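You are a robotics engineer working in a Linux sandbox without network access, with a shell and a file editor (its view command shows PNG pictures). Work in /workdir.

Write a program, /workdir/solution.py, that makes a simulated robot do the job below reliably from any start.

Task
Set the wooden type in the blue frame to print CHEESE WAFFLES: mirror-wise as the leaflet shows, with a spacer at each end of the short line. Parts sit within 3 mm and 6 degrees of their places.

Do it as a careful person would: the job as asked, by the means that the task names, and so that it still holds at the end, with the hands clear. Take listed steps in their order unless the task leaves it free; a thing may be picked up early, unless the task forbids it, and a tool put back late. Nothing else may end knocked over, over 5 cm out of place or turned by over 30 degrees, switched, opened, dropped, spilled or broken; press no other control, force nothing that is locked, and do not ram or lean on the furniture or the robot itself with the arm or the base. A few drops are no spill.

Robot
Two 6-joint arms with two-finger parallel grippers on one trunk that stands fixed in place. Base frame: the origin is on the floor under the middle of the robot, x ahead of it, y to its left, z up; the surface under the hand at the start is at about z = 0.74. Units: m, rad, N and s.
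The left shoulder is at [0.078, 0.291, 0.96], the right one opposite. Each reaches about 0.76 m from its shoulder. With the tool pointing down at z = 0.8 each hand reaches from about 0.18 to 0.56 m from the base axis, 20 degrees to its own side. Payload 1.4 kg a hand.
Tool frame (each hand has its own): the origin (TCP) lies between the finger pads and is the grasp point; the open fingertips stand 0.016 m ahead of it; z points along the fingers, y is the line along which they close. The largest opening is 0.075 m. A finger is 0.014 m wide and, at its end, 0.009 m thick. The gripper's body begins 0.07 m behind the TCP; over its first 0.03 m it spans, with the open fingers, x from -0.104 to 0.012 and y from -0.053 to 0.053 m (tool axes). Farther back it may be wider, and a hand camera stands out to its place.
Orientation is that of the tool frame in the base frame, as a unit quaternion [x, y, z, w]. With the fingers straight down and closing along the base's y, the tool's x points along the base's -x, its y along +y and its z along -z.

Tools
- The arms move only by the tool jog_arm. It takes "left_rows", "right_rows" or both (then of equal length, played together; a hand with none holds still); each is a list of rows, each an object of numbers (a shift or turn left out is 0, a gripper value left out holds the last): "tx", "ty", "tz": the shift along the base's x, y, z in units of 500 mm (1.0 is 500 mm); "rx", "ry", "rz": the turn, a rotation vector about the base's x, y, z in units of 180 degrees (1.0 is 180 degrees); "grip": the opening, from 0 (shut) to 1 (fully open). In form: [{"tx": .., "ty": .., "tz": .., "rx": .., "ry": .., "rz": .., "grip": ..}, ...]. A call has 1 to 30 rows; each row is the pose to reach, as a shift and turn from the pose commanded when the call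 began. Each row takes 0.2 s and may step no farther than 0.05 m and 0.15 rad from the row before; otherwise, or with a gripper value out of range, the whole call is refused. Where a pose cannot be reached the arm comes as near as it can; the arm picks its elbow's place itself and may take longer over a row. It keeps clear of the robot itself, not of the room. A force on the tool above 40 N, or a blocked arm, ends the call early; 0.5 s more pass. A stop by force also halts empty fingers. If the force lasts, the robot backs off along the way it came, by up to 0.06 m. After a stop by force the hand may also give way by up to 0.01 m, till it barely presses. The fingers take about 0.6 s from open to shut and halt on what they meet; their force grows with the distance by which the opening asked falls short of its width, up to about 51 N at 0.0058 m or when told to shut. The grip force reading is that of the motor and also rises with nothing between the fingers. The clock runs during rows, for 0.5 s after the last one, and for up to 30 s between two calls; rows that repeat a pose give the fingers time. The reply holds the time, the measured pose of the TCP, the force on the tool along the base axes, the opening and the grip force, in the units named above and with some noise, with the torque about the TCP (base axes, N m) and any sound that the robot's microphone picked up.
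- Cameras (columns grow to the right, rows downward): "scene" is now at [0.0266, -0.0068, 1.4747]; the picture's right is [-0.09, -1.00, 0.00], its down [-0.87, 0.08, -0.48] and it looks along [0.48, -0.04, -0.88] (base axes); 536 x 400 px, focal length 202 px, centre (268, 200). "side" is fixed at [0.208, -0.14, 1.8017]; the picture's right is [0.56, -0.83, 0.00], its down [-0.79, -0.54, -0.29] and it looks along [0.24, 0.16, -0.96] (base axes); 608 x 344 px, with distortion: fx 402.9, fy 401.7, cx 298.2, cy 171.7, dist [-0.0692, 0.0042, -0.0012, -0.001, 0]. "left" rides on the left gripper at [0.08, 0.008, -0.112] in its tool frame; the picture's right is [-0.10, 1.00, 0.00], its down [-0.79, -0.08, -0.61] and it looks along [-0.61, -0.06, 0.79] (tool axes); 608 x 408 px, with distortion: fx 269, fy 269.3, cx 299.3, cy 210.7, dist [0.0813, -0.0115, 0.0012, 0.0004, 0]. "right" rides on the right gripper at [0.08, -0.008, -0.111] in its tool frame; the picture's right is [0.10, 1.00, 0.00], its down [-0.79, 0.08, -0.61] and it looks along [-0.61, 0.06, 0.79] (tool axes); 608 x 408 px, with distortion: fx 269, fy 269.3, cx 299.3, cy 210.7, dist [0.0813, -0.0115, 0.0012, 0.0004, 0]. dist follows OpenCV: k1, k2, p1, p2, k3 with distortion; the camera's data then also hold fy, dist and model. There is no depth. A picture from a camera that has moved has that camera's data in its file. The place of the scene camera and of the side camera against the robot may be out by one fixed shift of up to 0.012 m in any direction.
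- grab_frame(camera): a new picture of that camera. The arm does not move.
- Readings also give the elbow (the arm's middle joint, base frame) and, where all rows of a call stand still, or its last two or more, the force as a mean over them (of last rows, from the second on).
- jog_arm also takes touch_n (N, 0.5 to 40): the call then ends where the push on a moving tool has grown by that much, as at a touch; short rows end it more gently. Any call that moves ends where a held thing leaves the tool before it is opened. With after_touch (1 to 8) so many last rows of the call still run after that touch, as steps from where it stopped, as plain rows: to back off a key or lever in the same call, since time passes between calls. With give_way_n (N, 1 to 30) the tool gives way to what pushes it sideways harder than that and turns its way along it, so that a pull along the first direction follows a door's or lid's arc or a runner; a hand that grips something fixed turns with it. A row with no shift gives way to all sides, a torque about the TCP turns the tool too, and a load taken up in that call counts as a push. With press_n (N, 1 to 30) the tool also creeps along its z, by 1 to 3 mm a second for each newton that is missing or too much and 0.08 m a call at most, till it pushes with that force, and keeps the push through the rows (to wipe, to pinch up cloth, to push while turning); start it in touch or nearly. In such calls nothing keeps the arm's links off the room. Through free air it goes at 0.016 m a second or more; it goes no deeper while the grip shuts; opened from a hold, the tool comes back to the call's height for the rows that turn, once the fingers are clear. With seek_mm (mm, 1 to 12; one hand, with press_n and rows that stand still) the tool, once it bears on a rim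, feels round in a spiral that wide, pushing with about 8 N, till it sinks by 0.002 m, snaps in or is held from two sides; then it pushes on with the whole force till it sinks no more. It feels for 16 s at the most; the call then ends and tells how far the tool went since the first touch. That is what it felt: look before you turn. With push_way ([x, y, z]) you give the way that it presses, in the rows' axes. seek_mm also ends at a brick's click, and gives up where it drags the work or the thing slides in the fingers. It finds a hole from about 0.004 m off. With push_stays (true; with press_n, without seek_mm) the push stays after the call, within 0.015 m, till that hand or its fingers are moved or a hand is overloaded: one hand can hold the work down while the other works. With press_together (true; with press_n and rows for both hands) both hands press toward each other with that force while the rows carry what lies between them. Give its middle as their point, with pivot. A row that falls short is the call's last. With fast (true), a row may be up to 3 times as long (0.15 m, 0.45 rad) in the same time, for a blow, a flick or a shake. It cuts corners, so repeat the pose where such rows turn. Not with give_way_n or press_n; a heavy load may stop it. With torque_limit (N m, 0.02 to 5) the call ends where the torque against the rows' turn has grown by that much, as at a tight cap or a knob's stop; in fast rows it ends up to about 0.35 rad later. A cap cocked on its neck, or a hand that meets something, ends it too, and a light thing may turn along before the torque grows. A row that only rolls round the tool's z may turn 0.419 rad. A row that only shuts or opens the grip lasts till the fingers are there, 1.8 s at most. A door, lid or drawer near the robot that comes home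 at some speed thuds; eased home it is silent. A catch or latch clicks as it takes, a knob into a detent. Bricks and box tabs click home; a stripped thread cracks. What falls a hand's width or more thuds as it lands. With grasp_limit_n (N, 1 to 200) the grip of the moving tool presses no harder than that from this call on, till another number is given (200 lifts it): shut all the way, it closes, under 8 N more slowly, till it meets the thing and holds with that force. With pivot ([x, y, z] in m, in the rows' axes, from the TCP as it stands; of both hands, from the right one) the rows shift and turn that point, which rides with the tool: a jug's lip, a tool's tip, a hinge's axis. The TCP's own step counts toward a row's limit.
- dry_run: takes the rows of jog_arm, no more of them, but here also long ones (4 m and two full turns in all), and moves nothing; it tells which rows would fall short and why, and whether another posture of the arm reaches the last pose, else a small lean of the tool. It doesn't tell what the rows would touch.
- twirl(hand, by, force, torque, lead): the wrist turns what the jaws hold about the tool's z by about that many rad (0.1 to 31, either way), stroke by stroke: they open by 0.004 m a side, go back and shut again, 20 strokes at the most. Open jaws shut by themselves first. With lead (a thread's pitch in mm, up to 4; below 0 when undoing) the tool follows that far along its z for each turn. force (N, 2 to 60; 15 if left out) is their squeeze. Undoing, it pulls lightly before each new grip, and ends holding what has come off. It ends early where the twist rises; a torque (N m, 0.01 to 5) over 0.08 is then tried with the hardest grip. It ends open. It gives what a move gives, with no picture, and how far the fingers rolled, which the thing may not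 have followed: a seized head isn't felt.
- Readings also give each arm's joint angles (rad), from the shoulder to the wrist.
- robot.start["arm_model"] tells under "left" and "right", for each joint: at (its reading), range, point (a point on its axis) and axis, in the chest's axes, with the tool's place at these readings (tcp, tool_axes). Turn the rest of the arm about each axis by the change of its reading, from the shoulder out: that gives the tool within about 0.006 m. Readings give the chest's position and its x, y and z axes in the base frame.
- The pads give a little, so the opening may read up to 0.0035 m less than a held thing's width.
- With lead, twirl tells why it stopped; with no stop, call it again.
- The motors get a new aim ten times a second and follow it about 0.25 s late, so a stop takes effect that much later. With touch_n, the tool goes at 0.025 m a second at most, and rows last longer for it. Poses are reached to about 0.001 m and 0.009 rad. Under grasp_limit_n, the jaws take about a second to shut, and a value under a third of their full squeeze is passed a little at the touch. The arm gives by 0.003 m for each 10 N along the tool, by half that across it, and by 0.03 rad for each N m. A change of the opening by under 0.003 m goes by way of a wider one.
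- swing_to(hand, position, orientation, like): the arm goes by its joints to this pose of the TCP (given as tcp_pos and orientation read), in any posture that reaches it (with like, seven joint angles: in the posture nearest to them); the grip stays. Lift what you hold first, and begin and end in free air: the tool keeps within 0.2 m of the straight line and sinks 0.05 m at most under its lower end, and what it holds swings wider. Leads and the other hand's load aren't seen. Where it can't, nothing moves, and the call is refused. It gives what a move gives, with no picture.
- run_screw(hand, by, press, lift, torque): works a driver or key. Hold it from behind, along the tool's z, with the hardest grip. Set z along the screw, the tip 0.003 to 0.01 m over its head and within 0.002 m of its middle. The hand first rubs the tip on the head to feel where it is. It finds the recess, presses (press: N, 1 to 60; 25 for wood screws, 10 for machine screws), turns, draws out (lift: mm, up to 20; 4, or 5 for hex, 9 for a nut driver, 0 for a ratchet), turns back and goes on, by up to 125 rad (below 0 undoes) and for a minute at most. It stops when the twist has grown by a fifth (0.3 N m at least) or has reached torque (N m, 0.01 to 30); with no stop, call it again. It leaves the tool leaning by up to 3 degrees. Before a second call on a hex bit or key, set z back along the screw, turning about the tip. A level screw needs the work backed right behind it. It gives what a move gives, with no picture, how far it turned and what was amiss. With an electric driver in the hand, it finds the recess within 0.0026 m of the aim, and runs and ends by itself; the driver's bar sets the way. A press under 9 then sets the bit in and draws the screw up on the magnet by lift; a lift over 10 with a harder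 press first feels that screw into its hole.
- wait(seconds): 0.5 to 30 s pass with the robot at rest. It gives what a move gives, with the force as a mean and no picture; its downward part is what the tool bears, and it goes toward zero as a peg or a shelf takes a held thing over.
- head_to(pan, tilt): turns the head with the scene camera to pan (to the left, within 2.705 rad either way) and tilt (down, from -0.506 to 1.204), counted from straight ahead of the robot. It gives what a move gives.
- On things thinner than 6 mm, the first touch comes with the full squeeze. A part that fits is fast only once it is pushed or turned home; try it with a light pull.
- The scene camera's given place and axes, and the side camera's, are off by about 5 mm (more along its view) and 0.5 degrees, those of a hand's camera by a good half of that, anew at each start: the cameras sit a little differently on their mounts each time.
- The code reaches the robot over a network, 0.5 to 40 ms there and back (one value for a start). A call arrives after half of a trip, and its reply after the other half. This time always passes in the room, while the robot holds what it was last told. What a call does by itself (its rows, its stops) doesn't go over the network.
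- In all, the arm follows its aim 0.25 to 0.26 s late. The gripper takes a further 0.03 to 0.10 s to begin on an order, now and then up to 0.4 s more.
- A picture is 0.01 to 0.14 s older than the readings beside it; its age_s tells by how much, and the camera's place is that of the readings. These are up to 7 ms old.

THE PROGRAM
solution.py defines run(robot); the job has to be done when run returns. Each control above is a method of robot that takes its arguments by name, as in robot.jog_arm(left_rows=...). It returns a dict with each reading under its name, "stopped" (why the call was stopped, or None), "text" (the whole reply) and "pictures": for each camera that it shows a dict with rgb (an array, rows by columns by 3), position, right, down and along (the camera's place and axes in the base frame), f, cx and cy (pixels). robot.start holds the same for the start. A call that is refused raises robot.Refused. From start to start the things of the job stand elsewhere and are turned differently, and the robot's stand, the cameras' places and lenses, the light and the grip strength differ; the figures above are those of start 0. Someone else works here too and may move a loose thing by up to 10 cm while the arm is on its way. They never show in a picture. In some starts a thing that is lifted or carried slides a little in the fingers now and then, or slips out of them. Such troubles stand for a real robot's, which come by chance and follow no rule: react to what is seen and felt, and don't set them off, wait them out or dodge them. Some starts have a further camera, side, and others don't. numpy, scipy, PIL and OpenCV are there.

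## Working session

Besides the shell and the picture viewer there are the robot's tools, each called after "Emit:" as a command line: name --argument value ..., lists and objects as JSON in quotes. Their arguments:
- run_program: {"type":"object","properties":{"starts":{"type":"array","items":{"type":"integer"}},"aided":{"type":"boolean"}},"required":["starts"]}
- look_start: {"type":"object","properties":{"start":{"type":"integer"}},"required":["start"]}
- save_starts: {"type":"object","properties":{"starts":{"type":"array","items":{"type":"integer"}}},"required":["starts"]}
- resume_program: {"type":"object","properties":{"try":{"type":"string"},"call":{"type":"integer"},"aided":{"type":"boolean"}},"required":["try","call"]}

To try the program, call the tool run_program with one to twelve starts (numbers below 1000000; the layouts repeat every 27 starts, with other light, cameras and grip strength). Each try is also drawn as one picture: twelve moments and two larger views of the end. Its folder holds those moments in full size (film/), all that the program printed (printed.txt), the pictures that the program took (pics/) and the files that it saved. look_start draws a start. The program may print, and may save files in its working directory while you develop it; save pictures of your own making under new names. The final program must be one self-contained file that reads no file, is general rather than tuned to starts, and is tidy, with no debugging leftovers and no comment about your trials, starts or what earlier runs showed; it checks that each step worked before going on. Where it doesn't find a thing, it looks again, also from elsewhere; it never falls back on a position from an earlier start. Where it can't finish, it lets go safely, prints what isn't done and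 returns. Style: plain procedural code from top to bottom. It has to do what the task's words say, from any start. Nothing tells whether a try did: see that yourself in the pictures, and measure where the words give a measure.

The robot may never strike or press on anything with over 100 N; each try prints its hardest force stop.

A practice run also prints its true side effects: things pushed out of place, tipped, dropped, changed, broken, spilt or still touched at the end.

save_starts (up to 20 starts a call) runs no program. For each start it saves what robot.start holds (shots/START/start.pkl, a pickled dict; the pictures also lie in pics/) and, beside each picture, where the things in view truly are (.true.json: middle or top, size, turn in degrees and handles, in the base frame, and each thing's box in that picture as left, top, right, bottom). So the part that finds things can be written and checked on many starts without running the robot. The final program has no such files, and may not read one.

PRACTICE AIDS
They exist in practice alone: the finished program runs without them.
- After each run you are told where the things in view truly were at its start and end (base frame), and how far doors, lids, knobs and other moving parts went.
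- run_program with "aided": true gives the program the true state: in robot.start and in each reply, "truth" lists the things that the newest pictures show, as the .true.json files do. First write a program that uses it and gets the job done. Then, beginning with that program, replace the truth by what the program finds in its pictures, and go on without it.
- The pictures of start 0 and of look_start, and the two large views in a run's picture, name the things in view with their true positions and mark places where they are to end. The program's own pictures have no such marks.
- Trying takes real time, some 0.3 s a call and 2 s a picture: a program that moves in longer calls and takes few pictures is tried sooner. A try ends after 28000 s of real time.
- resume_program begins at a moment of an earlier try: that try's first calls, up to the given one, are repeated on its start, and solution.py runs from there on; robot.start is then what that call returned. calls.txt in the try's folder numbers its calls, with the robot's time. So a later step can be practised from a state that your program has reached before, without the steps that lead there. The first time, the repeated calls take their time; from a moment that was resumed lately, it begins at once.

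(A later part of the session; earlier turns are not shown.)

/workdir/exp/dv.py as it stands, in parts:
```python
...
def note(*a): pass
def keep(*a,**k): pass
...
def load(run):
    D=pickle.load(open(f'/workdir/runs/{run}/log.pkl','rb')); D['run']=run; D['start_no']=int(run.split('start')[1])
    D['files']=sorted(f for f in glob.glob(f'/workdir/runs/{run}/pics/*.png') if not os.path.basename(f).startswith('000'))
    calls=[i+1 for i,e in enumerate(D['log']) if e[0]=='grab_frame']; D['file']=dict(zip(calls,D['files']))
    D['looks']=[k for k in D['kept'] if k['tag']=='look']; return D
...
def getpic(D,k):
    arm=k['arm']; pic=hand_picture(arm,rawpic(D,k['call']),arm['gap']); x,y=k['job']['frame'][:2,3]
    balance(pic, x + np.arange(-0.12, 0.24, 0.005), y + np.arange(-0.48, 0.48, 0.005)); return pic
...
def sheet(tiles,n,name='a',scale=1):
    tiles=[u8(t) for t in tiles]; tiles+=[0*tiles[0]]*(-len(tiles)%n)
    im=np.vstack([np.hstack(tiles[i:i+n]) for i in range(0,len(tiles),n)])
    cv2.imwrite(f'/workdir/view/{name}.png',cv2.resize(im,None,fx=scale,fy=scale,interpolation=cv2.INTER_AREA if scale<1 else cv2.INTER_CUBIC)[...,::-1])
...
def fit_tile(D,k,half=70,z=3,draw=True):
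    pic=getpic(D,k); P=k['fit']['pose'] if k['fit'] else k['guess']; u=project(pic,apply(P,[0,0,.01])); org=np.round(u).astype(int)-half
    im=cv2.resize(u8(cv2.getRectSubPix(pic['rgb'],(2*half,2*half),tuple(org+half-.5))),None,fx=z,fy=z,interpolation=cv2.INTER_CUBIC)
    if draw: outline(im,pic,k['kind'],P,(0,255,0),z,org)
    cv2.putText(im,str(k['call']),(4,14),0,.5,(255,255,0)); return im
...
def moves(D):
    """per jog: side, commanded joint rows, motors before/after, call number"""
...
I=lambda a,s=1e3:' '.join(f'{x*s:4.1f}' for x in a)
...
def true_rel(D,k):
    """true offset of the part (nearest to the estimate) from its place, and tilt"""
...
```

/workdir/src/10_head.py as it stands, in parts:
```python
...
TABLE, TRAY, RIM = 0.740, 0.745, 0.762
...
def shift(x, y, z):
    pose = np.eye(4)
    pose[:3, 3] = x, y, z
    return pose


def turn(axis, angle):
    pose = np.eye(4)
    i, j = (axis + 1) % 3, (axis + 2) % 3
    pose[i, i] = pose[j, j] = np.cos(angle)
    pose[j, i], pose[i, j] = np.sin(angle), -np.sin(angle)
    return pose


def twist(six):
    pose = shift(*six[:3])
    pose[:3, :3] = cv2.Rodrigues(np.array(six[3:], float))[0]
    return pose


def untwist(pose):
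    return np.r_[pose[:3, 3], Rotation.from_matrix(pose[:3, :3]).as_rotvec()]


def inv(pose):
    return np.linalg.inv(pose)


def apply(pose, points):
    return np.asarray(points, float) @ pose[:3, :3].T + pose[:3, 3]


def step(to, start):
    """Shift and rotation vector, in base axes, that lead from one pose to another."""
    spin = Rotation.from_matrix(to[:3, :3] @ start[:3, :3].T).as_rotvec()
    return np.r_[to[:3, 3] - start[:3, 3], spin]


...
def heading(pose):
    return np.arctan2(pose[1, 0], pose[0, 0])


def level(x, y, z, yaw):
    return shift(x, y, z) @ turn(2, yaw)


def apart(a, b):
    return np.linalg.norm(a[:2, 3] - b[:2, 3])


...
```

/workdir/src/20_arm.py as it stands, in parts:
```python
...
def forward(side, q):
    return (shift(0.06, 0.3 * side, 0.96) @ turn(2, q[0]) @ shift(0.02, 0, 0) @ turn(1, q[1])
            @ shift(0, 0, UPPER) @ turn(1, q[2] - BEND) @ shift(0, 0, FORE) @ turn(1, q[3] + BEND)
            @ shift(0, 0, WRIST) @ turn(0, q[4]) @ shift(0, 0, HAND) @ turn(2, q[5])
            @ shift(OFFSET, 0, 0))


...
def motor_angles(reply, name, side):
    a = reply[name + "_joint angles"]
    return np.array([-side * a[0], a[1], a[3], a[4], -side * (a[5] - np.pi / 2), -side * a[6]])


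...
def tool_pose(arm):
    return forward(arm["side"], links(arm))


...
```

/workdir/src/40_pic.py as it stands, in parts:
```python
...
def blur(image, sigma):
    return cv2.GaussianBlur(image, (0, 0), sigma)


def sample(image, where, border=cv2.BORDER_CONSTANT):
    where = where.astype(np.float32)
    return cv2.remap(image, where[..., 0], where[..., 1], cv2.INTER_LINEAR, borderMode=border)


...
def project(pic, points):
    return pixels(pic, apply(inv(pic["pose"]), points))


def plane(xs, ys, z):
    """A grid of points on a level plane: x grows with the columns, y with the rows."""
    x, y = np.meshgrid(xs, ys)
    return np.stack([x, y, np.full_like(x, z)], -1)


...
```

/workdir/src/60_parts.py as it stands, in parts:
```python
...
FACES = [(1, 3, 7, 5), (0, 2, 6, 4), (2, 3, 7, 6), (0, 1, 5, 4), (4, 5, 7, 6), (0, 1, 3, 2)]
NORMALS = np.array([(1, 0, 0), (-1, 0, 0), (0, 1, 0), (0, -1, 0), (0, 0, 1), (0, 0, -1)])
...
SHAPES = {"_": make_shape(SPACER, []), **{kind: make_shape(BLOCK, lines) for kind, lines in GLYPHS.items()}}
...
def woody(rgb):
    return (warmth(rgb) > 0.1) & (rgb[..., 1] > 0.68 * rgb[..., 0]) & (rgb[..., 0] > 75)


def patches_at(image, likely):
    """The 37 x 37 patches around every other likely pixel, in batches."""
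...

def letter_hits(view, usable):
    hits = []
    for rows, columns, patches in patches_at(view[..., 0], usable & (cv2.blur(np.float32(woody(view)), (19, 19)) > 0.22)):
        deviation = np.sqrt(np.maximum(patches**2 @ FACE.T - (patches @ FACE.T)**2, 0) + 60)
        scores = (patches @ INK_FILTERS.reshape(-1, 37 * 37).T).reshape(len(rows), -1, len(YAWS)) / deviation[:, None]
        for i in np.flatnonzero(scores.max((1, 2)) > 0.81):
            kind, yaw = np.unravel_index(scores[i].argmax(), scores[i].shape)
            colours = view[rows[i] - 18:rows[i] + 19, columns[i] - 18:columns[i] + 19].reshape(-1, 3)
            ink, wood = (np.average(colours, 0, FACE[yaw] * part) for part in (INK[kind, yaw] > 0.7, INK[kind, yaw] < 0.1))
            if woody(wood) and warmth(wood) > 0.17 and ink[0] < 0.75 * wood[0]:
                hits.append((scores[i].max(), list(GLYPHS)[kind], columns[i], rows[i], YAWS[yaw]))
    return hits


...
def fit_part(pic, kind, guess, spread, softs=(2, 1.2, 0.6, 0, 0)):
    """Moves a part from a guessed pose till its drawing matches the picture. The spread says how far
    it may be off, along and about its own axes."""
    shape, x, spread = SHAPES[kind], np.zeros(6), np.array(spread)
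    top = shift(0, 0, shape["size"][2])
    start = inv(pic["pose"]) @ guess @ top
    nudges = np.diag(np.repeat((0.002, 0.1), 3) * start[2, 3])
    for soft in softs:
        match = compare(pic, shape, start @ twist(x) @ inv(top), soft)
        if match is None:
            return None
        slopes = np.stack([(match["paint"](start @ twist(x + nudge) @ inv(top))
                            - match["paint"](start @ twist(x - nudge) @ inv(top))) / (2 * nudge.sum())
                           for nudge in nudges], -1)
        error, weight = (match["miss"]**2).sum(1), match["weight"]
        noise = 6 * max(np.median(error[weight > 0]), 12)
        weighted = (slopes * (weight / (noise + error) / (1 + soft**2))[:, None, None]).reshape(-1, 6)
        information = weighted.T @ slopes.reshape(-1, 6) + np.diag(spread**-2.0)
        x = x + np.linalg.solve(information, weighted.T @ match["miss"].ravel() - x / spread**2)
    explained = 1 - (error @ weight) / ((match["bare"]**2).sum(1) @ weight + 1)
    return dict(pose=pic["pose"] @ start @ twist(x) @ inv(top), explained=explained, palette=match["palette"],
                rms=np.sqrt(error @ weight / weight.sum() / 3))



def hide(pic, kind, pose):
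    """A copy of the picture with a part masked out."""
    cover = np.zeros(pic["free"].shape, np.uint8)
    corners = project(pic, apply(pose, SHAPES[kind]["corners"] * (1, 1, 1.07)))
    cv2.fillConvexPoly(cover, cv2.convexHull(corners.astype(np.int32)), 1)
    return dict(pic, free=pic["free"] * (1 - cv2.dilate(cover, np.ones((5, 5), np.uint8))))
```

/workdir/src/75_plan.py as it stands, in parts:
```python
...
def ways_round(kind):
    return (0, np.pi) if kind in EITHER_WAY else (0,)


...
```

```bash
cd /workdir; python3 - <<'E'
def sub(f,a,b):
    s=open(f).read(); assert s.count(a)==1,(f,a,s.count(a)); open(f,'w').write(s.replace(a,b))
sub('src/60_parts.py','(rgb[..., 0] > 75)','(rgb[..., 0] > 55)')
sub('src/60_parts.py','''def letter_hits(view, usable):
    hits = []
    for rows, columns, patches in patches_at(view[..., 0], usable & (cv2.blur(np.float32(woody(view)), (19, 19)) > 0.22)):
''','''def letter_hits(view, usable, least=0.81):
    hits = []
    for rows, columns, patches in patches_at(view[..., 0], usable & (cv2.blur(np.float32(woody(view)), (19, 19)) > 0.2)):
''')
sub('src/60_parts.py','scores.max((1, 2)) > 0.81','scores.max((1, 2)) > least')
sub('src/60_parts.py','''    explained = 1 - (error @ weight) / ((match["bare"]**2).sum(1) @ weight + 1)
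    return dict(pose=pic["pose"] @ start @ twist(x) @ inv(top), explained=explained, palette=match["palette"],
                rms=np.sqrt(error @ weight / weight.sum() / 3))

''','''    bare = (match["bare"]**2).sum(1) @ weight + 1
    return dict(pose=pic["pose"] @ start @ twist(x) @ inv(top), explained=1 - error @ weight / bare,
                contrast=np.sqrt(bare / weight.sum() / 3), palette=match["palette"])


def pinpoint(pic, kind, expected):
    """Measures a part that should stand within a centimetre of a pose; None if it does not show there."""
    guesses = [expected @ shift(x, y, 0) for x, y in ((0, 0), (0.005, 0), (-0.005, 0), (0, 0.006), (0, -0.006))]
    if kind != "_":
        span, hits = np.arange(-32, 33) / 1000, []
        for z in (-0.006, 0, 0.005):
            view = sample(pic["rgb"], project(pic, apply(expected, plane(span, span, SHAPES[kind]["height"] + z))))
            hits += [hit + (z,) for hit in letter_hits(view, np.ones(view.shape[:2], bool), 0.72)]
        if not hits or max(hits)[1] != kind:
            return None
        _, _, column, row, yaw, z = max(hits)
        yaw = min(yaw + np.array(ways_round(kind)), key=lambda angle: -np.cos(angle))
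        guesses = [expected @ level(span[column], span[row], z, yaw)]
    spread = (0.004, 0.004, 0.0001 if kind == "_" else 0.003, 0.005, 0.005, 0.1)
    fits = [fit for fit in (fit_part(pic, kind, guess, spread) for guess in guesses) if fit]
    fit = max(fits, key=lambda fit: fit["explained"], default=None)
    note("  pinpoint", fit and (round(fit["explained"], 2), round(fit["contrast"])), fit and (step(fit["pose"], expected)[[0, 1, 2, 5]] * 1e3).round())
    if fit is None or fit["explained"] < 0.5 or fit["contrast"] < 9:
        return None
    return level(*fit["pose"][:3, 3], heading(fit["pose"]))
''')
E
cd exp; cat > p1.py <<'E'
from dv import *
import dv
out=[]
dv.note=lambda *a: out.append(a[1:])
tiles=[]
for run,c0,xy,kind in (('015_start17',278,(0.304,0.041),'W'),('015_start24',271,(0.5026,0.0616),'_'),('015_start5',298,(0.5213,0.3618),'_'),('015_start9',231,(0.3881,0.2152),'E')):
    D=load(run); k=[k for k in D['looks'] if k['call']>c0][0]; pic=getpic(D,k)
    part=[p for p in k['job']['parts'] if p['kind']==kind and apart(p['pose'],shift(*xy,0))<.02][0]
    t=time.time(); P=pinpoint(pic,kind,part['pose']); print(run,out,time.time()-t); out.clear()
    tiles.append(fit_tile(D,dict(k,kind=kind,fit=None,guess=part['pose'] if P is None else P),half=50))
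    pinpoint(pic,'_',part['pose']@shift(.04,.03,0));pinpoint(pic,'_',part['pose']@shift(-.04,.03,0));pinpoint(pic,'_',part['pose']@shift(0,-.04,0)); print('   false',out); out.clear()
sheet(tiles,4)
E
python3 p1.py
```

```text
015_start17 [((0.91, 18), array([ 3.,  3.,  2., 34.]))] 0.2485508918762207
   false [((0.72, 6), array([-2., -4.,  0., 13.])), ((0.76, 2), array([ 3.,  5.,  0., 95.])), ((0.86, 8), array([ 2.,  5.,  0., 26.]))]
015_start24 [((0.85, 29), array([ 1.,  1., -0., 27.]))] 0.7415046691894531
   false [((0.52, 4), array([-6., -0.,  0., 58.])), ((0.87, 35), array([   3.,   -5.,   -0., -117.])), ((0.54, 13), array([-7., -1., -0., 20.]))]
015_start5 [((0.62, 24), array([ 1., -6.,  0., 34.]))] 0.7466106414794922
   false [((0.45, 1), array([ -2.,  -4.,  -0., -85.])), ((0.89, 7), array([  5.,   3.,  -0., 142.])), ((0.95, 8), array([  4.,  -4.,   0., -19.]))]
015_start9 [((0.9, 37), array([  2.,  -7., -10.,  29.]))] 0.3466610908508301
   false [((0.95, 34), array([ -5.,   0.,  -0., -15.])), ((0.9, 5), array([   4.,   -1.,    0., -112.])), ((0.95, 29), array([-5., -0.,  0.,  8.]))]
```

View /workdir/view/a.png

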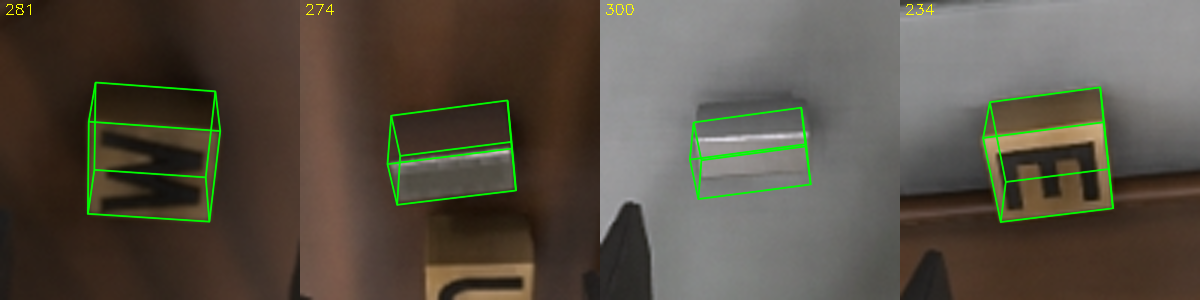

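```bash
cd /workdir/exp; cat > tr.py <<'E'
"""tr.py RUN NAME [c0 c1]: changes of the true pose of things, by call"""
from dv import *
D=load(sys.argv[1]); c0,c1=(int(a) for a in sys.argv[3:5]); seen=set()
for i,e in enumerate(D['log']):
    if e[0]=='grab_frame' and c0<=i+1<=c1:
        for t in e[2].get('truth',[]):
            if sys.argv[2] in t['name']:
                key=(tuple(t['centre']),t['yaw'],t['tilt'])
                if key not in seen: print(i+1,t['name'],*key); seen.add(key)
E
python3 tr.py 015_start13 ' f ' 330 500; python3 tr.py 015_start17 ' h ' 100 600; python3 tr.py 015_start0 ' e ' 150 190; sed -n '/^\[359 /,/^\[390 /p' ../runs/015_start13/notes.txt;  sed -n '/^\[155 /,/^\[171 /p' ../runs/015_start0/notes.txt
```

```text
337 letter f block (0.606, -0.226, 0.752) 144.0 0
337 letter f block (0.342, 0.022, 0.752) -161.0 0
349 letter f block (0.409, 0.023, 0.796) -91.0 16
359 letter f block (0.411, 0.016, 0.764) -92.0 0
369 letter f block (0.409, 0.047, 0.794) -91.0 17
378 letter f block (0.412, 0.049, 0.796) -92.0 17
388 letter f block (0.412, 0.039, 0.768) -91.0 26
388 letter f block (0.411, 0.016, 0.764) -91.0 0
423 letter f block (0.411, 0.038, 0.768) -91.0 25
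101 letter h block (0.513, -0.236, 0.752) -117.0 0
121 letter h block (0.384, -0.213, 0.797) 83.0 16
131 letter h block (0.385, -0.224, 0.768) 82.0 27
153 letter h block (0.385, -0.226, 0.768) 82.0 26
173 letter h block (0.385, -0.226, 0.768) 82.0 27
155 letter e block (0.28, 0.204, 0.752) 179.0 0
155 letter e block (0.409, -0.043, 0.764) -85.0 0
155 letter e block (0.577, 0.172, 0.752) -176.0 0
155 letter e block (0.598, 0.232, 0.752) 172.0 0
168 letter e block (0.334, 0.181, 0.756) -119.0 90
173 letter e block (0.336, 0.18, 0.756) 159.0 90
188 letter e block (0.462, 0.194, 0.812) 75.0 1
[359 644s]   in place F 0.93 0.0 0.0
[359 644s] PLAN F right True 0.294 -24.0 0.0
[361 647s]   seen 0.8794 0.92 [  1.   3.  -5. -21.]
[362 649s]    settle [-0.4 -0.6 -2.4  0.6  5.   1.7]
[365 653s]   gripped 26.8 [ 0.6 -0.8  2.1  0.3 -3.  -1.2]
[369 659s]   held 0.92 [ -3.9  -0.4  -1.5 -17.6  33.6  24. ]
[369 659s]   frame [-0.  -0.3  0.1 -1.2 -1.1 -8.9]
[370 662s]    edge -6.8 -4.4 6.5
[371 664s]    edge -6.1 -2.9 -6.0
[372 665s]    edge -4.9 -0.9 -3.3
[373 670s]    edge -7.7 0.7 -2.8
[374 672s]    edge -12.1 -3.6 -2.7
[374 672s]    edge -12.1 -3.6 -2.7
[375 674s]   NOT IN
[378 677s]   held 0.94 [ -3.   -0.5  -0.9 -22.7  31.6  20.1]
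[378 677s]   frame [ 0.  -0.1  0.4 -0.6 -1.4  3. ]
[379 680s]    edge -7.1 -6.0 6.9
[380 682s]    edge -6.0 -4.8 -6.4
[381 683s]    edge -4.7 -1.0 -2.9
[382 688s]    edge -7.6 0.1 -2.7
[383 690s]    edge -8.2 -0.2 -8.5
[384 692s]    edge -0.6 -0.1 -3.3
[388 696s]   in place F 0.44 -8.0 4.0
[390 701s]   in place F 0.91 -2.0 -2.0
[155 265s]   in place E 0.93 0.0 0.0
[155 265s] PLAN E left False 1.0576 0.0 0.0
[158 277s]   seen 0.8751 0.93 [ -2.  -2.  -3. -36.]
[159 279s]    settle [ 0.8 -1.2  0.5 -0.3 -4.1 -1.9]
[162 286s]   gripped 25.5 [ -3.5   0.7   0.4  -5.   18.5 -17.4]
[163 288s] STOPPED jog_arm stopped in row 5 (left hand): the force on the tool passed its limit at 41 N (the readings are from after the stop); the commanded pose is now the measured one
[171 303s] PLAN E left True 0.098 -8.0 0.0
```

```bash
cd /workdir/exp; sed -n '/^\[382 /,/^\[402 /p' ../runs/015_start17/notes.txt | cut -c1-260; sed -n '/^\[121 /,/^\[133 /p' ../runs/015_start17/notes.txt;  grep "in place" ../runs/015_start17/notes.txt | tail -15 | cut -d' ' -f7- | tr '\n' ';'
```

```text
[382 707s]   in place W 0.88 0.0 0.0
[382 707s] PLAN A left False 1.1347 0.0 0.0
[385 717s]   seen 0.9093 0.92 [6. 2. 0. 4.]
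[386 719s]    settle [  1.7   1.8   5.1  -3.6 -23.1  -4.3]
[387 720s]    settle [  0.8   2.    5.2  -3.  -20.1  -4.3]
[388 721s]    settle [-5.3  2.2 -1.7  2.2  5.4 -6.3]
[392 727s]   gripped 27.0 [-4.2  2.   0.9  1.2  0.4 -6.3]
[394 730s] STOPPED jog_arm stopped in row 1 (left hand): the force on the tool passed its limit at 40 N (the readings are from after the stop); the commanded pose is now the measured one
[395 731s] STOPPED jog_arm stopped in row 3 (left hand): the force on the tool passed its limit at 40 N (the readings are from after the stop); the commanded pose is now the measured one
[396 733s] STOPPED swing_to stopped (left hand): the force on the tool passed its limit at 40 N (the readings are from after the stop); the commanded pose is now the measured one
[402 742s] PLAN A right True 0.0315 0.0 0.0
[121 214s]   held 0.84 [ 0.   0.1 -0.4 -7.  19.4 15.7]
[121 214s]   frame [-0.8  0.1  0.3 -4.2 -0.4  1.7]
[122 217s]    edge -4.3 -3.0 4.5
[123 218s]    edge -4.1 -3.9 -6.4
[124 220s]    edge -4.8 -2.6 -5.3
[125 225s]    edge -3.5 0.2 -8.0
[126 226s]    edge -3.5 -0.0 -10.2
[127 228s]    edge 3.0 0.8 -5.0
[131 232s]   in place H 0.52 0.0 -4.0
[133 236s]   in place H 0.91 -2.0 -2.0
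_ 0.93 -0.9 0.3;C 0.86 0.0 0.0;H 0.91 0.0 -2.0;E 0.89 0.0 0.0;E 0.95 0.0 0.0;S 0.95 0.0 0.0;E 0.93 0.0 0.0;_ 0.87 -1.4 0.4;W 0.92 0.0 0.0;A 0.96 0.0 0.0;F 0.93 0.0 0.0;F 0.95 0.0 0.0;L 0.94 0.0 0.0;E 0.96 0.0 0.0;S 0.97 0.0 0.0;
```

```bash
cd /workdir/exp; cat > rd.py <<'E'
"""rd.py RUN c0 c1 [side]: readings per call"""
from dv import *
D=load(sys.argv[1]); c0,c1=int(sys.argv[2]),int(sys.argv[3]); n=sys.argv[4]; s=1 if n=='left' else -1
M={m['call']:m for m in moves(D)}
for c in range(c0,c1+1):
    name,k,r=D['log'][c-1]
    if name=='grab_frame' or isinstance(r,str): print(c,name); continue
    q=motor_angles(r,n,s); P=forward(s,q)
    print(c,name[:3],len(k.get(n+'_rows',[])),'tcp',I(P[:3,3]),'z',P[:3,2],'q',q,'F',np.array(r[n+'_force']),'gap',r[n+'_finger_gap'],r[n+'_grasp_force'],('q-cmd '+I(M[c]['q1']-M[c]['cmd'][-1])) if c in M else '',r.get('sound',''),'STOP' if r['stopped'] else '')
E
python3 rd.py 015_start0 159 167 left; python3 rd.py 015_start17 391 400 left;  python3 rd.py 015_start17 126 130 right; python3 -c "
from dv import *
D=load('015_start0'); print(D['log'][162][2].keys())"
```

```text
159 jog 5 tcp 279.3 207.8 782.7 z [-0.02  0.   -1.  ] q [-0.55  0.29  2.37  0.49  0.01  1.03] F [0.2 0.5 2.5] gap 0.0452 0.1 q-cmd  9.8 -16.4 -9.7 18.3 -15.3 -16.9  
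160 jog 5 tcp 282.4 206.9 766.9 z [-0.01  0.01 -1.  ] q [-0.56  0.35  2.38  0.42 -0.    1.03] F [1.6 1.6 2.7] gap 0.0452 0.2 q-cmd  9.2 -15.6 -14.5 17.3 18.7 14.5  
161 jog 1 tcp 284.4 206.4 766.2 z [ 0.01  0.01 -1.  ] q [-0.56  0.36  2.38  0.4  -0.01  1.01] F [1.5 0.5 3.9] gap 0.0255 38.4 q-cmd  5.2 -11.6 -14.5  3.3  6.7 -4.5  
162 jog 2 tcp 284.4 206.4 766.2 z [ 0.01  0.01 -1.  ] q [-0.56  0.36  2.38  0.4  -0.01  1.01] F [2.  0.8 3.5] gap 0.0255 39.3 q-cmd  5.2 -11.6 -14.5  3.3  6.7 -4.5  
163 jog 7 tcp 286.3 203.7 777.4 z [-0. -0. -1.] q [-0.55  0.32  2.36  0.46  0.    1.01] F [ 2.  -1.8  0.2] gap 0.0264 0.0   STOP
164 jog 5 tcp 280.2 207.5 820.7 z [-0.02  0.01 -1.  ] q [-0.55  0.19  2.31  0.67  0.    1.01] F [ 0.1 -0.3 -3.3] gap 0.0264 0.0   
165 swi 0 tcp 280.1 208.0 820.5 z [-0.02  0.01 -1.  ] q [-0.55  0.19  2.31  0.67  0.    1.01] F [ 0.   0.5 -1. ] gap 0.0264 0.1   
166 jog 1 tcp 279.4 207.7 820.5 z [-0.02  0.01 -1.  ] q [-0.55  0.19  2.31  0.67  0.    1.01] F [ 0.1 -0.3 -1.8] gap 0.0264 0.0 q-cmd  0.0  1.0 -0.0  3.0  2.0  2.0  
167 jog 23 tcp 342.2 202.9 826.1 z [-0.04 -0.01 -1.  ] q [-0.18  0.27  2.17  0.74  0.02 -1.79] F [ 0.3 -0.5  2.7] gap 0.0264 0.0 q-cmd -5.7 -13.3 -21.1 27.6 -15.7 21.8  
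391 jog 1 tcp 552.9 142.8 777.1 z [ 0.07 -0.02 -1.  ] q [-0.24  1.26  0.63  1.17  0.   -0.99] F [ 0.5 -0.7 -1.1] gap 0.027 34.0 q-cmd  0.1 72.4 -115.7 59.5  1.7 -5.9  
392 jog 2 tcp 552.9 142.8 777.1 z [ 0.07 -0.02 -1.  ] q [-0.24  1.26  0.63  1.17  0.   -0.99] F [-0.8 -0.2 -1.4] gap 0.027 34.0 q-cmd  0.1 72.4 -115.7 59.5  1.7 -5.9  
393 jog 6 tcp 578.7 133.2 821.8 z [ 0.17 -0.04 -0.98] q [-0.24  1.32  0.34  1.3   0.   -0.99] F [-8.1  2.   0.2] gap 0.027 34.0 q-cmd  7.4 -10.3 -114.0 -163.3  1.7 14.8  
394 jog 12 tcp 554.6 139.2 786.6 z [ 0.06 -0.02 -1.  ] q [-0.24  1.34  0.44  1.3   0.   -0.99] F [-16.3   4.6  -2. ] gap 0.027 34.6   STOP
395 jog 5 tcp 548.5 141.7 774.3 z [ 0.02 -0.01 -1.  ] q [-0.24  1.36  0.45  1.3   0.   -0.99] F [-14.    3.   -2.6] gap 0.027 34.0   STOP
396 swi 0 tcp 545.6 143.0 764.6 z [ 0.   -0.01 -1.  ] q [-0.24  1.39  0.44  1.31  0.01 -0.99] F [-11.    3.5   1. ] gap 0.0271 33.8   STOP
397 jog 1 tcp 549.4 142.1 767.0 z [ 0.02 -0.02 -1.  ] q [-0.24  1.39  0.42  1.31  0.01 -0.99] F [-1.4  0.4  1.2] gap 0.0271 34.1 q-cmd  4.0 31.0 -48.0  5.0  9.0  0.0  
398 jog 11 tcp 329.2 41.2 822.3 z [ 0.04 -0.05 -1.  ] q [-0.76  0.63  1.63  0.82  0.01  0.01] F [ 7.6 -6.  -1.9] gap 0.027 34.6 q-cmd 22.5 47.8 -38.4 15.0 21.7 -3.1  
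399 grab_frame
400 jog 7 tcp 333.7 45.1 776.6 z [ 0.04 -0.05 -1.  ] q [-0.75  0.71  1.69  0.67  0.01  0.02] F [-0.8 -2.   2.8] gap 0.027 34.7 q-cmd  9.1 -6.8 -41.7 24.5 23.7  0.8  
126 jog 5 tcp 385.2 -219.9 776.4 z [-0.09 -0.01 -1.  ] q [ 0.11  0.54  2.01  0.68 -0.    1.82] F [ 1.8 -2.9 12.8] gap 0.0267 37.8 q-cmd -9.4 -42.0 -26.8 63.9 -14.2 -16.4  
127 jog 8 tcp 384.9 -227.7 781.3 z [-0.06  0.01 -1.  ] q [ 0.08  0.51  2.04  0.65 -0.02  1.78] F [ 6.6  3.6 -2.6] gap 0.0267 37.8 q-cmd 17.7 25.7 -14.3 16.4 -14.5 20.9  
128 jog 4 tcp 387.4 -224.0 780.6 z [-0.06  0.   -1.  ] q [ 0.1   0.52  2.03  0.66 -0.01  1.81] F [-7.8 -2.3  5.9] gap 0.0267 38.0 q-cmd -9.5 -33.0  9.9 28.6 -19.3 -16.5  
129 jog 1 tcp 388.0 -224.2 776.5 z [-0.07 -0.   -1.  ] q [ 0.1   0.53  2.03  0.65 -0.    1.81] F [-3.6 -1.4  3.4] gap 0.0408 0.6 q-cmd -7.5 -21.0  9.9 17.6 -14.3 -10.5  
130 jog 6 tcp 389.1 -223.9 823.8 z [-0.06 -0.   -1.  ] q [ 0.1   0.42  1.97  0.81 -0.    1.81] F [-0.5 -0.3 -4.6] gap 0.0408 0.0 q-cmd -0.7 25.6 17.6 -12.4 -0.5 -2.4  
dict_keys(['stopped', 'time_s', 'left_tcp_pos', 'left_orientation', 'left_force', 'left_moment', 'left_finger_gap', 'left_grasp_force', 'left_joint angles', 'left_elbow', 'right_tcp_pos', 'right_orientation', 'right_force', 'right_moment', 'right_finger_gap', 'right_grasp_force', 'right_joint angles', 'right_elbow', "left joints allow a turn about the tool's z of", 'chest position', 'chest axes', 'head pan, tilt', 'stops so far', 'stopped in row 5 (left hand)', 'truth', 'pictures'])
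```

```bash
cd /workdir/exp; cat > sm.py <<'E'
"""one line per insertion attempt; -b: only the odd ones"""
from dv import *
import re
args=[a for a in sys.argv[1:] if a[0]!='-']; ALL=[]
for run in [os.path.basename(r) for a in args for r in sorted(glob.glob(f'/workdir/runs/{a}*'))]:
    D=load(run); K=[k for k in D['kept'] if k['tag'] in('fit','in')]
    E=[(int(m[1]),np.array(m[2].split(),float)) for m in (re.match(r'\[(\d+) \d+s\] +edge (.*)',l) for l in open(f'/workdir/runs/{run}/notes.txt')) if m]
    hov=None
    for i,k in enumerate(K):
        if k.get('stage')=='hover': hov=k
        if k['tag']=='in':
            a=K[i-1]; h=np.array((0,0,.0117 if k['kind']!='_' else .01))
            est=apply(inv(a['frame']@a['place']['pose'])@a['guess'],h)-h; bias=true_rel(D,a)[0]-est
            T=a['arm']['name'][0]; pitch=np.degrees(np.arcsin((inv(a['guess'])@tool_pose(a['arm']))[0,2]))
            e=[v for c,v in E if a['call']<c<=k['call']]
            dz=(hov['fit']['pose'][2,3]-hov['guess'][2,3]) if hov['fit'] else np.nan
            hf=untwist(inv(a['guess'])@a['fit']['pose'])[[0,2,4]] if a['fit'] else np.zeros(3)
            line=f"{run[9:]}:{k['call']} {k['kind']}{T}{pitch:3.0f} w{k['wall']:+d} dz{dz*1e3:3.0f} bias {I(bias)} | z {' '.join(f'{v[2]:.0f}' for v in e)} | y {' '.join(f'{v[1]:.0f}' for v in e)} | x {' '.join(f'{v[0]:.0f}' for v in e)}"
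            bad=not k['entered']
            if k['entered'] and i+1<len(K):
                s=K[i+1]; tr,tilt=true_rel(D,s); line+=f" | END {I(tr[:1])} t{tilt}"; bad=tilt>3 or abs(tr[2])>.002
            else: line+=' | OUT'
            ALL.append(dict(bias=bias,dz=dz,e=e,bad=bad,kind=k['kind'],hf=hf,run=run,fz=a['frame'][2,3]-RIM,last=k['place']['last'],end=tr[0] if k['entered'] else np.nan))
            if bad or '-b' not in sys.argv: print(line)
pickle.dump(ALL,open('/workdir/exp/ins.pkl','wb'))
B=np.array([a['bias'] for a in ALL])*1e3; print(len(ALL),'attempts',sum(a['bad'] for a in ALL),'bad; bias mean',np.nanmean(B,0),'std',np.nanstd(B,0))
E
python3 sm.py 015 -b; python3 - <<'E'
import pickle,numpy as np
np.set_printoptions(precision=1,suppress=True,linewidth=200)
A=pickle.load(open('ins.pkl','rb'))
G=[a for a in A if not a['bad']]
for j,n in enumerate('xyz'):
    e=np.array([[v[j] for v in a['e']] for a in G if not a['last']]); print(n,e.mean(0),e.std(0),e.min(0),e.max(0))
print('true z stage', np.array([[v[2]+a['bias'][2]*1e3 for v in a['e']] for a in G]).mean(0), np.array([[v[2]+a['bias'][2]*1e3 for v in a['e']] for a in G]).std(0))
print('end x',np.sort([a['end']*1e3 for a in G]))
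for sp in (0,1):
    S=[a for a in A if (a['kind']=='_')==sp]; b=np.array([a['bias'][2]*1e3 for a in S]); X=np.array([[1,a['dz']*1e3,a['hf'][0]*1e3,a['hf'][1]*1e3,a['fz']*1e3] for a in S])
    c=np.linalg.lstsq(X,b,rcond=None)[0]; print(sp,len(S),b.mean(),b.std(),c.round(2).tolist(),(b-X@c).std())
E
python3 - <<'E'
from dv import *
D=load('015_start0'); k=[k for k in fits(D) if k['call']==158][0]; L=[k for k in D['looks'] if k['call']==168][0]
sheet([getpic(D,k)['rgb'],getpic(D,L)['rgb']],2)
E
```

```text
1:474 Sr  0 w-1 dz -4 bias  1.0 -0.8  0.3 | z 6 -3 -3 | y -5 -4 -4 | x -0 -1 -1 | OUT
1:480 Sr  0 w-1 dz -4 bias  0.8 -0.6  0.9 | z 6 -4 -4 | y -5 -5 -5 | x 0 -0 -0 | OUT
1:498 Sr -0 w-1 dz -0 bias  1.2 -1.6  0.9 | z 4 -2 -2 | y -2 -4 -4 | x 0 -0 -0 | OUT
1:504 Sr -0 w-1 dz -0 bias  0.8 -1.3  1.5 | z 6 -2 -2 | y -6 -6 -6 | x -0 -0 -0 | OUT
13:375 Fr-24 w-1 dz -5 bias -0.2 -0.9  0.7 | z 6 -6 -3 -3 -3 -3 | y -4 -3 -1 1 -4 -4 | x -7 -6 -5 -8 -12 -12 | OUT
13:385 Fr-24 w-1 dz -5 bias  1.3 -1.2  0.9 | z 7 -6 -3 -3 -8 -3 | y -6 -5 -1 0 -0 -0 | x -7 -6 -5 -8 -8 -1 | END -0.8 t26
17:128 Hr  0 w+1 dz -2 bias -1.9  0.8  2.9 | z 4 -6 -5 -8 -10 -5 | y -3 -4 -3 0 -0 1 | x -4 -4 -5 -4 -4 3 | END -1.9 t27
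17:231 Er  0 w-1 dz -2 bias  1.3 -0.9  3.2 | z 5 -7 -5 -4 -4 -4 | y -4 -3 3 4 2 2 | x -7 -5 -6 -6 -8 -8 | OUT
17:263 _l 24 w-1 dz  0 bias -2.2 -0.2 -0.2 | z 6 -8 -7 -3 -3 -3 | y -5 -2 -2 -0 -1 -1 | x 2 2 2 0 3 3 | OUT
17:421 Ar  0 w-1 dz -0 bias  1.3 -0.9  0.9 | z 4 -8 -7 -2 -4 -4 | y -5 -2 -2 -3 -3 -3 | x -6 -4 -6 -8 -7 -7 | OUT
17:430 Ar  0 w-1 dz -0 bias  1.6 -0.9  2.0 | z 3 -8 -6 -2 -3 -3 | y -7 -4 -1 -2 -2 -2 | x -6 -3 -6 -8 -7 -7 | OUT
24:129 Hr  0 w-1 dz -4 bias  1.7 -1.6  4.0 | z 6 -5 -5 -4 -5 -5 | y -1 -2 6 9 8 8 | x -6 -6 -5 -6 -7 -7 | OUT
24:138 Hr  0 w-1 dz -4 bias  1.2 -1.0  3.4 | z 5 -5 -4 -5 -6 -6 | y -5 -6 3 9 8 8 | x -7 -5 -4 -5 -5 -5 | OUT
5:87 _r -0 w-1 dz -0 bias  1.1  0.4 -3.3 | z 5 -4 -4 3 3 3 | y -7 -5 -0 -2 -5 -5 | x -4 -5 -5 -3 -4 -4 | OUT
5:93 _r -0 w-1 dz -0 bias  0.3  0.4 -3.6 | z 3 -4 -4 | y -6 -7 -7 | x -5 -4 -4 | OUT
5:211 Er-16 w-1 dz -2 bias -0.2  0.9 -2.4 | z 6 -6 -3 1 0 0 | y -6 -4 -0 -3 -6 -6 | x -4 -4 -4 -6 -7 -7 | OUT
5:220 Er-16 w-1 dz -2 bias  1.0  0.8 -2.0 | z 6 -6 -3 1 1 1 | y -8 -6 0 -3 -4 -4 | x -5 -5 -5 -7 -7 -7 | OUT
8:83 _l  0 w-1 dz -0 bias  0.3  1.6 -6.0 | z 4 -1 -1 | y -5 -5 -5 | x -6 -4 -4 | OUT
8:89 _l  0 w-1 dz -0 bias  0.3  1.8 -5.6 | z 5 -1 -1 | y -7 -7 -7 | x -5 -4 -4 | OUT
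9:144 Hr-24 w-1 dz -4 bias -1.9 -0.7  0.4 | z 5 -8 -6 -1 -1 -1 | y -6 -4 -0 -2 -3 -3 | x -7 -5 -4 -8 -9 -9 | OUT
104 attempts 20 bad; bias mean [ 0.24 -0.51  0.47] std [1.37 0.7  1.79]
x [-6.  -5.2 -5.4 -5.9 -5.9  0.9] [1.6 1.5 1.2 2.  2.1 1.4] [-13.6 -11.8 -11.  -11.8  -9.4  -1.9] [-2.4 -1.9 -2.4 -1.2 -0.6  3.9]
y [-3.7 -3.3 -1.1  0.6 -0.2 -0.5] [1.4 1.  0.7 0.7 0.8 0.8] [-7.  -6.1 -2.5 -0.8 -2.6 -2.9] [-0.7 -1.1  0.5  2.4  1.7  1. ]
z [  4.3  -7.8  -5.9  -7.3 -10.4  -7.7] [1.9 1.2 1.5 1.8 1.3 1.9] [ -0.1 -10.4  -9.1 -10.5 -13.1 -11.4] [ 8.7 -5.4 -2.6 -2.4 -8.  -3.8]
true z stage [ 4.8 -7.1 -5.3 -6.6 -9.8 -7. ] [2.6 1.3 1.8 1.9 1.4 2.3]
end x [-3.5 -3.5 -2.3 -2.2 -1.8 -1.8 -1.8 -1.6 -1.4 -1.4 -1.3 -1.3 -1.2 -1.1 -1.1 -1.  -0.9 -0.9 -0.9 -0.9 -0.9 -0.9 -0.9 -0.9 -0.9 -0.9 -0.8 -0.8 -0.8 -0.8 -0.8 -0.8 -0.8 -0.8 -0.8 -0.8 -0.8 -0.8 -0.8
 -0.7 -0.5 -0.5 -0.5 -0.4 -0.3 -0.3 -0.3 -0.3 -0.3 -0.3 -0.3 -0.3 -0.3 -0.3 -0.2 -0.1 -0.1 -0.1 -0.1 -0.   0.1  0.1  0.1  0.1  0.2  0.2  0.2  0.2  0.2  0.2  0.2  0.2  0.2  0.2  0.2  0.2  0.2  0.2
  0.2  0.2  0.2  0.3  0.7  0.7]
0 86 0.9798789764951894 1.3079106751454328 [0.96, -0.06, -0.12, 0.11, 0.15] 1.2695315997569112
1 18 -1.9843263605385115 1.7775462263617003 [-0.62, 9.33, 0.5, 0.26, -0.23] 1.4925690837601455
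```

View /workdir/view/a.png

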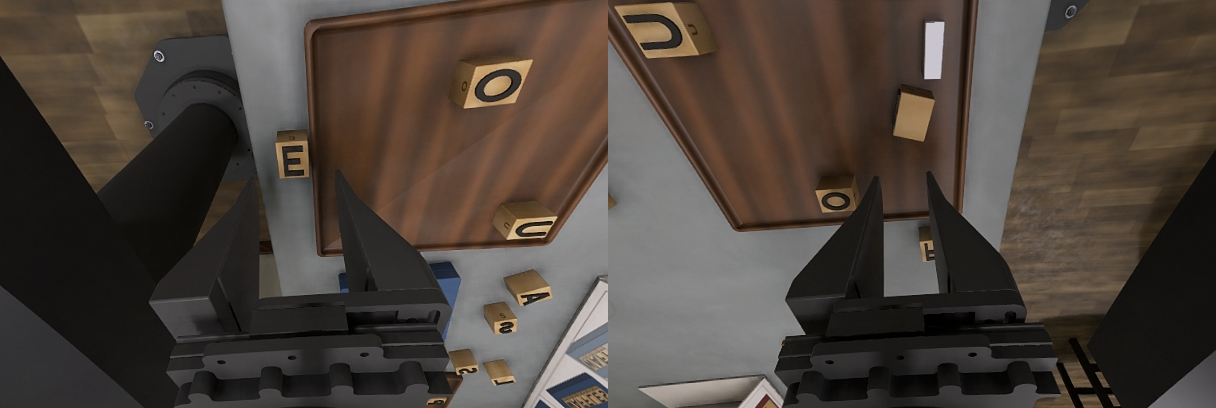

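```bash
cd /workdir/exp; python3 sm.py 015_start1 2>/dev/null | grep "^1:" | tail -9; python3 - <<'E'
from dv import *
R=[]
for run in sorted(os.listdir('../runs')):
    if run[:3]!='015': continue
    D=load(run)
    for m in moves(D):
        P,C=forward(m['side'],m['q1']),forward(m['side'],m['cmd'][-1])
        if P[2,3]>.8 and m['cmd'][-1][1]>-.6: R.append((m['cmd'][-1][2],np.abs(m['q1']-m['cmd'][-1])[1:4].max(),np.linalg.norm(step(P,C)[:3]),np.abs(m['force']).max()))
R=np.array(R)
for a,b in zip([.4,.6,.7,.8,.9,1,1.2,1.5,2,2.5],[.6,.7,.8,.9,1,1.2,1.5,2,2.5,3.1]):
    r=R[(R[:,0]>=a)&(R[:,0]<b)]
    if len(r): print(a,len(r),'joint miss mean/max',I([r[:,1].mean(),r[:,1].max()]),'cart',I([r[:,2].mean(),r[:,2].max()]),'F',r[:,3].mean().round(1),r[:,3].max())
E
cat ../runs/015*/notes.txt | grep gripped | awk '{print int($4+0.5)}' | sort -n | uniq -c | tr '\n' ';'
```

```text
1:343 Fr  0 w-1 dz -3 bias  1.3 -1.0  1.4 | z 4 -7 -5 -6 -9 -7 | y -5 -3 -1 1 -1 -0 | x -6 -5 -6 -7 -7 -0 | END  0.2 t0
1:364 Fl 24 w-1 dz -4 bias -0.1 -0.6  0.8 | z 2 -9 -5 -10 -12 -11 | y -4 -4 -0 0 1 1 | x -8 -6 -6 -3 -4 2 | END  0.2 t0
1:408 Lr  0 w-1 dz -3 bias  0.7 -1.1  1.7 | z 5 -5 -3 -6 -9 -6 | y -5 -3 -0 1 0 -1 | x -5 -5 -6 -7 -7 1 | END  0.2 t0
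1:441 El  8 w-1 dz -4 bias -0.9 -1.6  1.7 | z 5 -7 -7 -6 -10 -6 | y -6 -5 -1 0 0 -0 | x -5 -5 -6 -3 -4 2 | END -1.8 t0
1:474 Sr  0 w-1 dz -4 bias  1.0 -0.8  0.3 | z 6 -3 -3 | y -5 -4 -4 | x -0 -1 -1 | OUT
1:480 Sr  0 w-1 dz -4 bias  0.8 -0.6  0.9 | z 6 -4 -4 | y -5 -5 -5 | x 0 -0 -0 | OUT
1:498 Sr -0 w-1 dz -0 bias  1.2 -1.6  0.9 | z 4 -2 -2 | y -2 -4 -4 | x 0 -0 -0 | OUT
1:504 Sr -0 w-1 dz -0 bias  0.8 -1.3  1.5 | z 6 -2 -2 | y -6 -6 -6 | x -0 -0 -0 | OUT
1:526 Sr  0 w-1 dz -0 bias  1.9 -0.5  0.1 | z 4 -8 -5 -6 -11 -9 | y -3 -5 -0 2 -0 0 | x -1 -2 -2 -3 -4 -0 | END -0.8 t0
0.4 11 joint miss mean/max 43.3 163.3 cart 15.3 71.7 F 10.9 15.0
0.6 27 joint miss mean/max 38.9 105.6 cart 15.1 28.3 F 8.4 15.4
0.7 55 joint miss mean/max 33.4 65.9 cart 16.2 29.9 F 7.7 15.1
0.8 77 joint miss mean/max 33.1 70.4 cart 14.6 29.2 F 8.9 15.2
0.9 66 joint miss mean/max 33.0 70.8 cart 13.9 25.7 F 8.7 14.3
1 133 joint miss mean/max 30.3 67.5 cart 12.7 27.0 F 8.0 15.1
1.2 285 joint miss mean/max 28.1 54.7 cart 11.8 26.2 F 6.9 11.9
1.5 423 joint miss mean/max 26.2 115.0 cart 10.0 31.9 F 5.6 9.6
2 202 joint miss mean/max 72.0 181.2 cart 16.0 37.2 F 4.0 7.1
2.5 2 joint miss mean/max 33.6 35.3 cart  8.7 10.8 F 4.3 5.0
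      1 10;      1 20;      7 21;      4 26;    103 27;     15 51;
```

```bash
cd /workdir; python3 - <<'E'
s=open('src/60_parts.py').read()
a=s.index('def pinpoint'); b=s.index('def hide')
s=s[:a]+'''def outline_match(pic, shape, expected, reach, spread):
    """The pose near an expected one at which the visible edges of a plain box show best, and how well."""
    corners, eye = shape["corners"], (inv(expected) @ pic["pose"])[:3, 3]
    towards = [(eye - corners[face[0]]) @ normal / np.linalg.norm(eye) for face, normal in zip(FACES, NORMALS)]
    pairs = sorted({tuple(sorted(pair)) for face, share in zip(FACES, towards) if share > 0.25
                    for pair in zip(face, face[1:] + face[:1])})
    points = np.array([np.linspace(corners[a], corners[b], 10)[1:-1] for a, b in pairs])
    bright = blur(np.log(pic["rgb"].mean(2) + 20), 0.7)
    slopes = np.dstack(np.gradient(bright)[::-1]) * pic["free"][..., None]
    span, best = np.arange(-reach, reach + 1e-6, 0.0005), (0, expected)
    shifts = plane(span, span, 0).reshape(-1, 3)
    for yaw in np.arange(-spread, spread + 1e-6, 0.04):
        at = project(pic, apply(expected, shifts[:, None, None] + apply(turn(2, yaw), points)))
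        along = at[len(at) // 2, :, -1] - at[len(at) // 2, :, 0]
        length = np.linalg.norm(along, axis=1)
        across = along[:, ::-1] * (1, -1) / length[:, None]
        steps = np.abs((sample(slopes, at.reshape(len(at), -1, 2)).reshape(at.shape).mean(2) * across).sum(-1))
        scores = np.exp(np.log(steps / (steps + 0.02) + 0.05) @ length**0.5 / (length**0.5).sum())
        if scores.max() > best[0]:
            best = scores.max(), expected @ level(*shifts[scores.argmax()], yaw)
    return best


def pinpoint(pic, kind, expected):
    """Measures a part that should stand within a centimetre of a pose; None if it does not show there."""
    if kind == "_":
        score, pose = outline_match(pic, SHAPES[kind], shift(0, 0, -0.002) @ expected, 0.012, 0.2)
        note("  pinpoint", round(score, 2), (step(pose, expected)[[0, 1, 2, 5]] * 1e3).round())
        keep("fit", pic=pic, kind=kind, guess=expected, fit=dict(pose=pose), stage="hover")
        return pose if score > 0.45 else None
    span, hits = np.arange(-32, 33) / 1000, []
    for z in (-0.006, 0, 0.005):
        view = sample(pic["rgb"], project(pic, apply(expected, plane(span, span, SHAPES[kind]["height"] + z))))
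        hits += [hit + (z,) for hit in letter_hits(view, np.ones(view.shape[:2], bool), 0.72)]
    if not hits or max(hits)[1] != kind:
        return None
    _, _, column, row, yaw, z = max(hits)
    yaw = max(yaw + np.array(ways_round(kind)), key=np.cos)
    fit = fit_part(pic, kind, expected @ level(span[column], span[row], z, yaw), (0.004, 0.004, 0.003, 0.005, 0.005, 0.1))
    note("  pinpoint", fit and round(fit["explained"], 2), fit and (step(fit["pose"], expected)[[0, 1, 2, 5]] * 1e3).round())
    keep("fit", pic=pic, kind=kind, guess=expected, fit=fit, stage="hover")
    if fit is None or fit["explained"] < 0.6:
        return None
    bevel = 0.007 * (pic["pose"] - fit["pose"])[:3, 3]
    return level(*fit["pose"][:3, 3] + bevel, heading(fit["pose"]))


'''+s[b:]
s=s.replace('''    bare = (match["bare"]**2).sum(1) @ weight + 1
    return dict(pose=pic["pose"] @ start @ twist(x) @ inv(top), explained=1 - error @ weight / bare,
                contrast=np.sqrt(bare / weight.sum() / 3), palette=match["palette"])
''','''    explained = 1 - error @ weight / ((match["bare"]**2).sum(1) @ weight + 1)
    return dict(pose=pic["pose"] @ start @ twist(x) @ inv(top), explained=explained, palette=match["palette"])
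''')
open('src/60_parts.py','w').write(s)
E
cd exp; cat > p2.py <<'E'
from dv import *
import dv
tiles=[]; S=[]; F=[]; rng=np.random.default_rng(0)
cases=[]
for run in sorted(os.listdir('../runs')):
    if run[:3] not in('012','015'): continue
    D=load(run); cases+=[(D,k,k['guess']) for k in fits(D) if k['stage']=='hover' and k['kind']=='_'][:(3 if run[:3]=='012' else 9)]
for run,c0,xy in (('015_start24',271,(0.5026,0.0616)),('015_start5',298,(0.5213,0.3618))):
    D=load(run); k=[k for k in D['looks'] if k['call']>c0][0]
    cases.append((D,k,[p for p in k['job']['parts'] if p['kind']=='_' and apart(p['pose'],shift(*xy,0))<.02][0]['pose']))
for D,k,G in cases:
    pic=getpic(D,k); t=time.time()
    s,P=outline_match(pic,SHAPES['_'],shift(0,0,-.002)@G@level(*rng.uniform(-.005,.005,2),0,rng.uniform(-.08,.08)),.012,.2); S.append(s); t=time.time()-t
    im=fit_tile(D,dict(k,kind='_',fit=None,guess=P),half=33,z=3); cv2.putText(im,f'{s:.2f}',(140,14),0,.5,(255,255,0)); tiles.append(im)
    F.append(outline_match(pic,SHAPES['_'],G@shift(*rng.choice([-.04,.04],2),0),.012,.2)[0])
print(np.sort(S),np.sort(F),t)
sheet(tiles,7)
E
python3 p2.py
```

```text
[0.64 0.74 0.81 0.82 0.82 0.83 0.83 0.85 0.85 0.85 0.85 0.85 0.86 0.86 0.86 0.87 0.88 0.88 0.88 0.89 0.89 0.9  0.9  0.9  0.91 0.91 0.91 0.93 0.96] [0.11 0.11 0.28 0.29 0.3  0.31 0.32 0.33 0.34 0.34 0.35 0.38 0.39 0.39 0.4  0.41 0.44 0.45 0.46 0.47 0.47 0.47 0.5  0.5  0.52 0.53 0.55 0.6  0.63] 0.6132907867431641
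```

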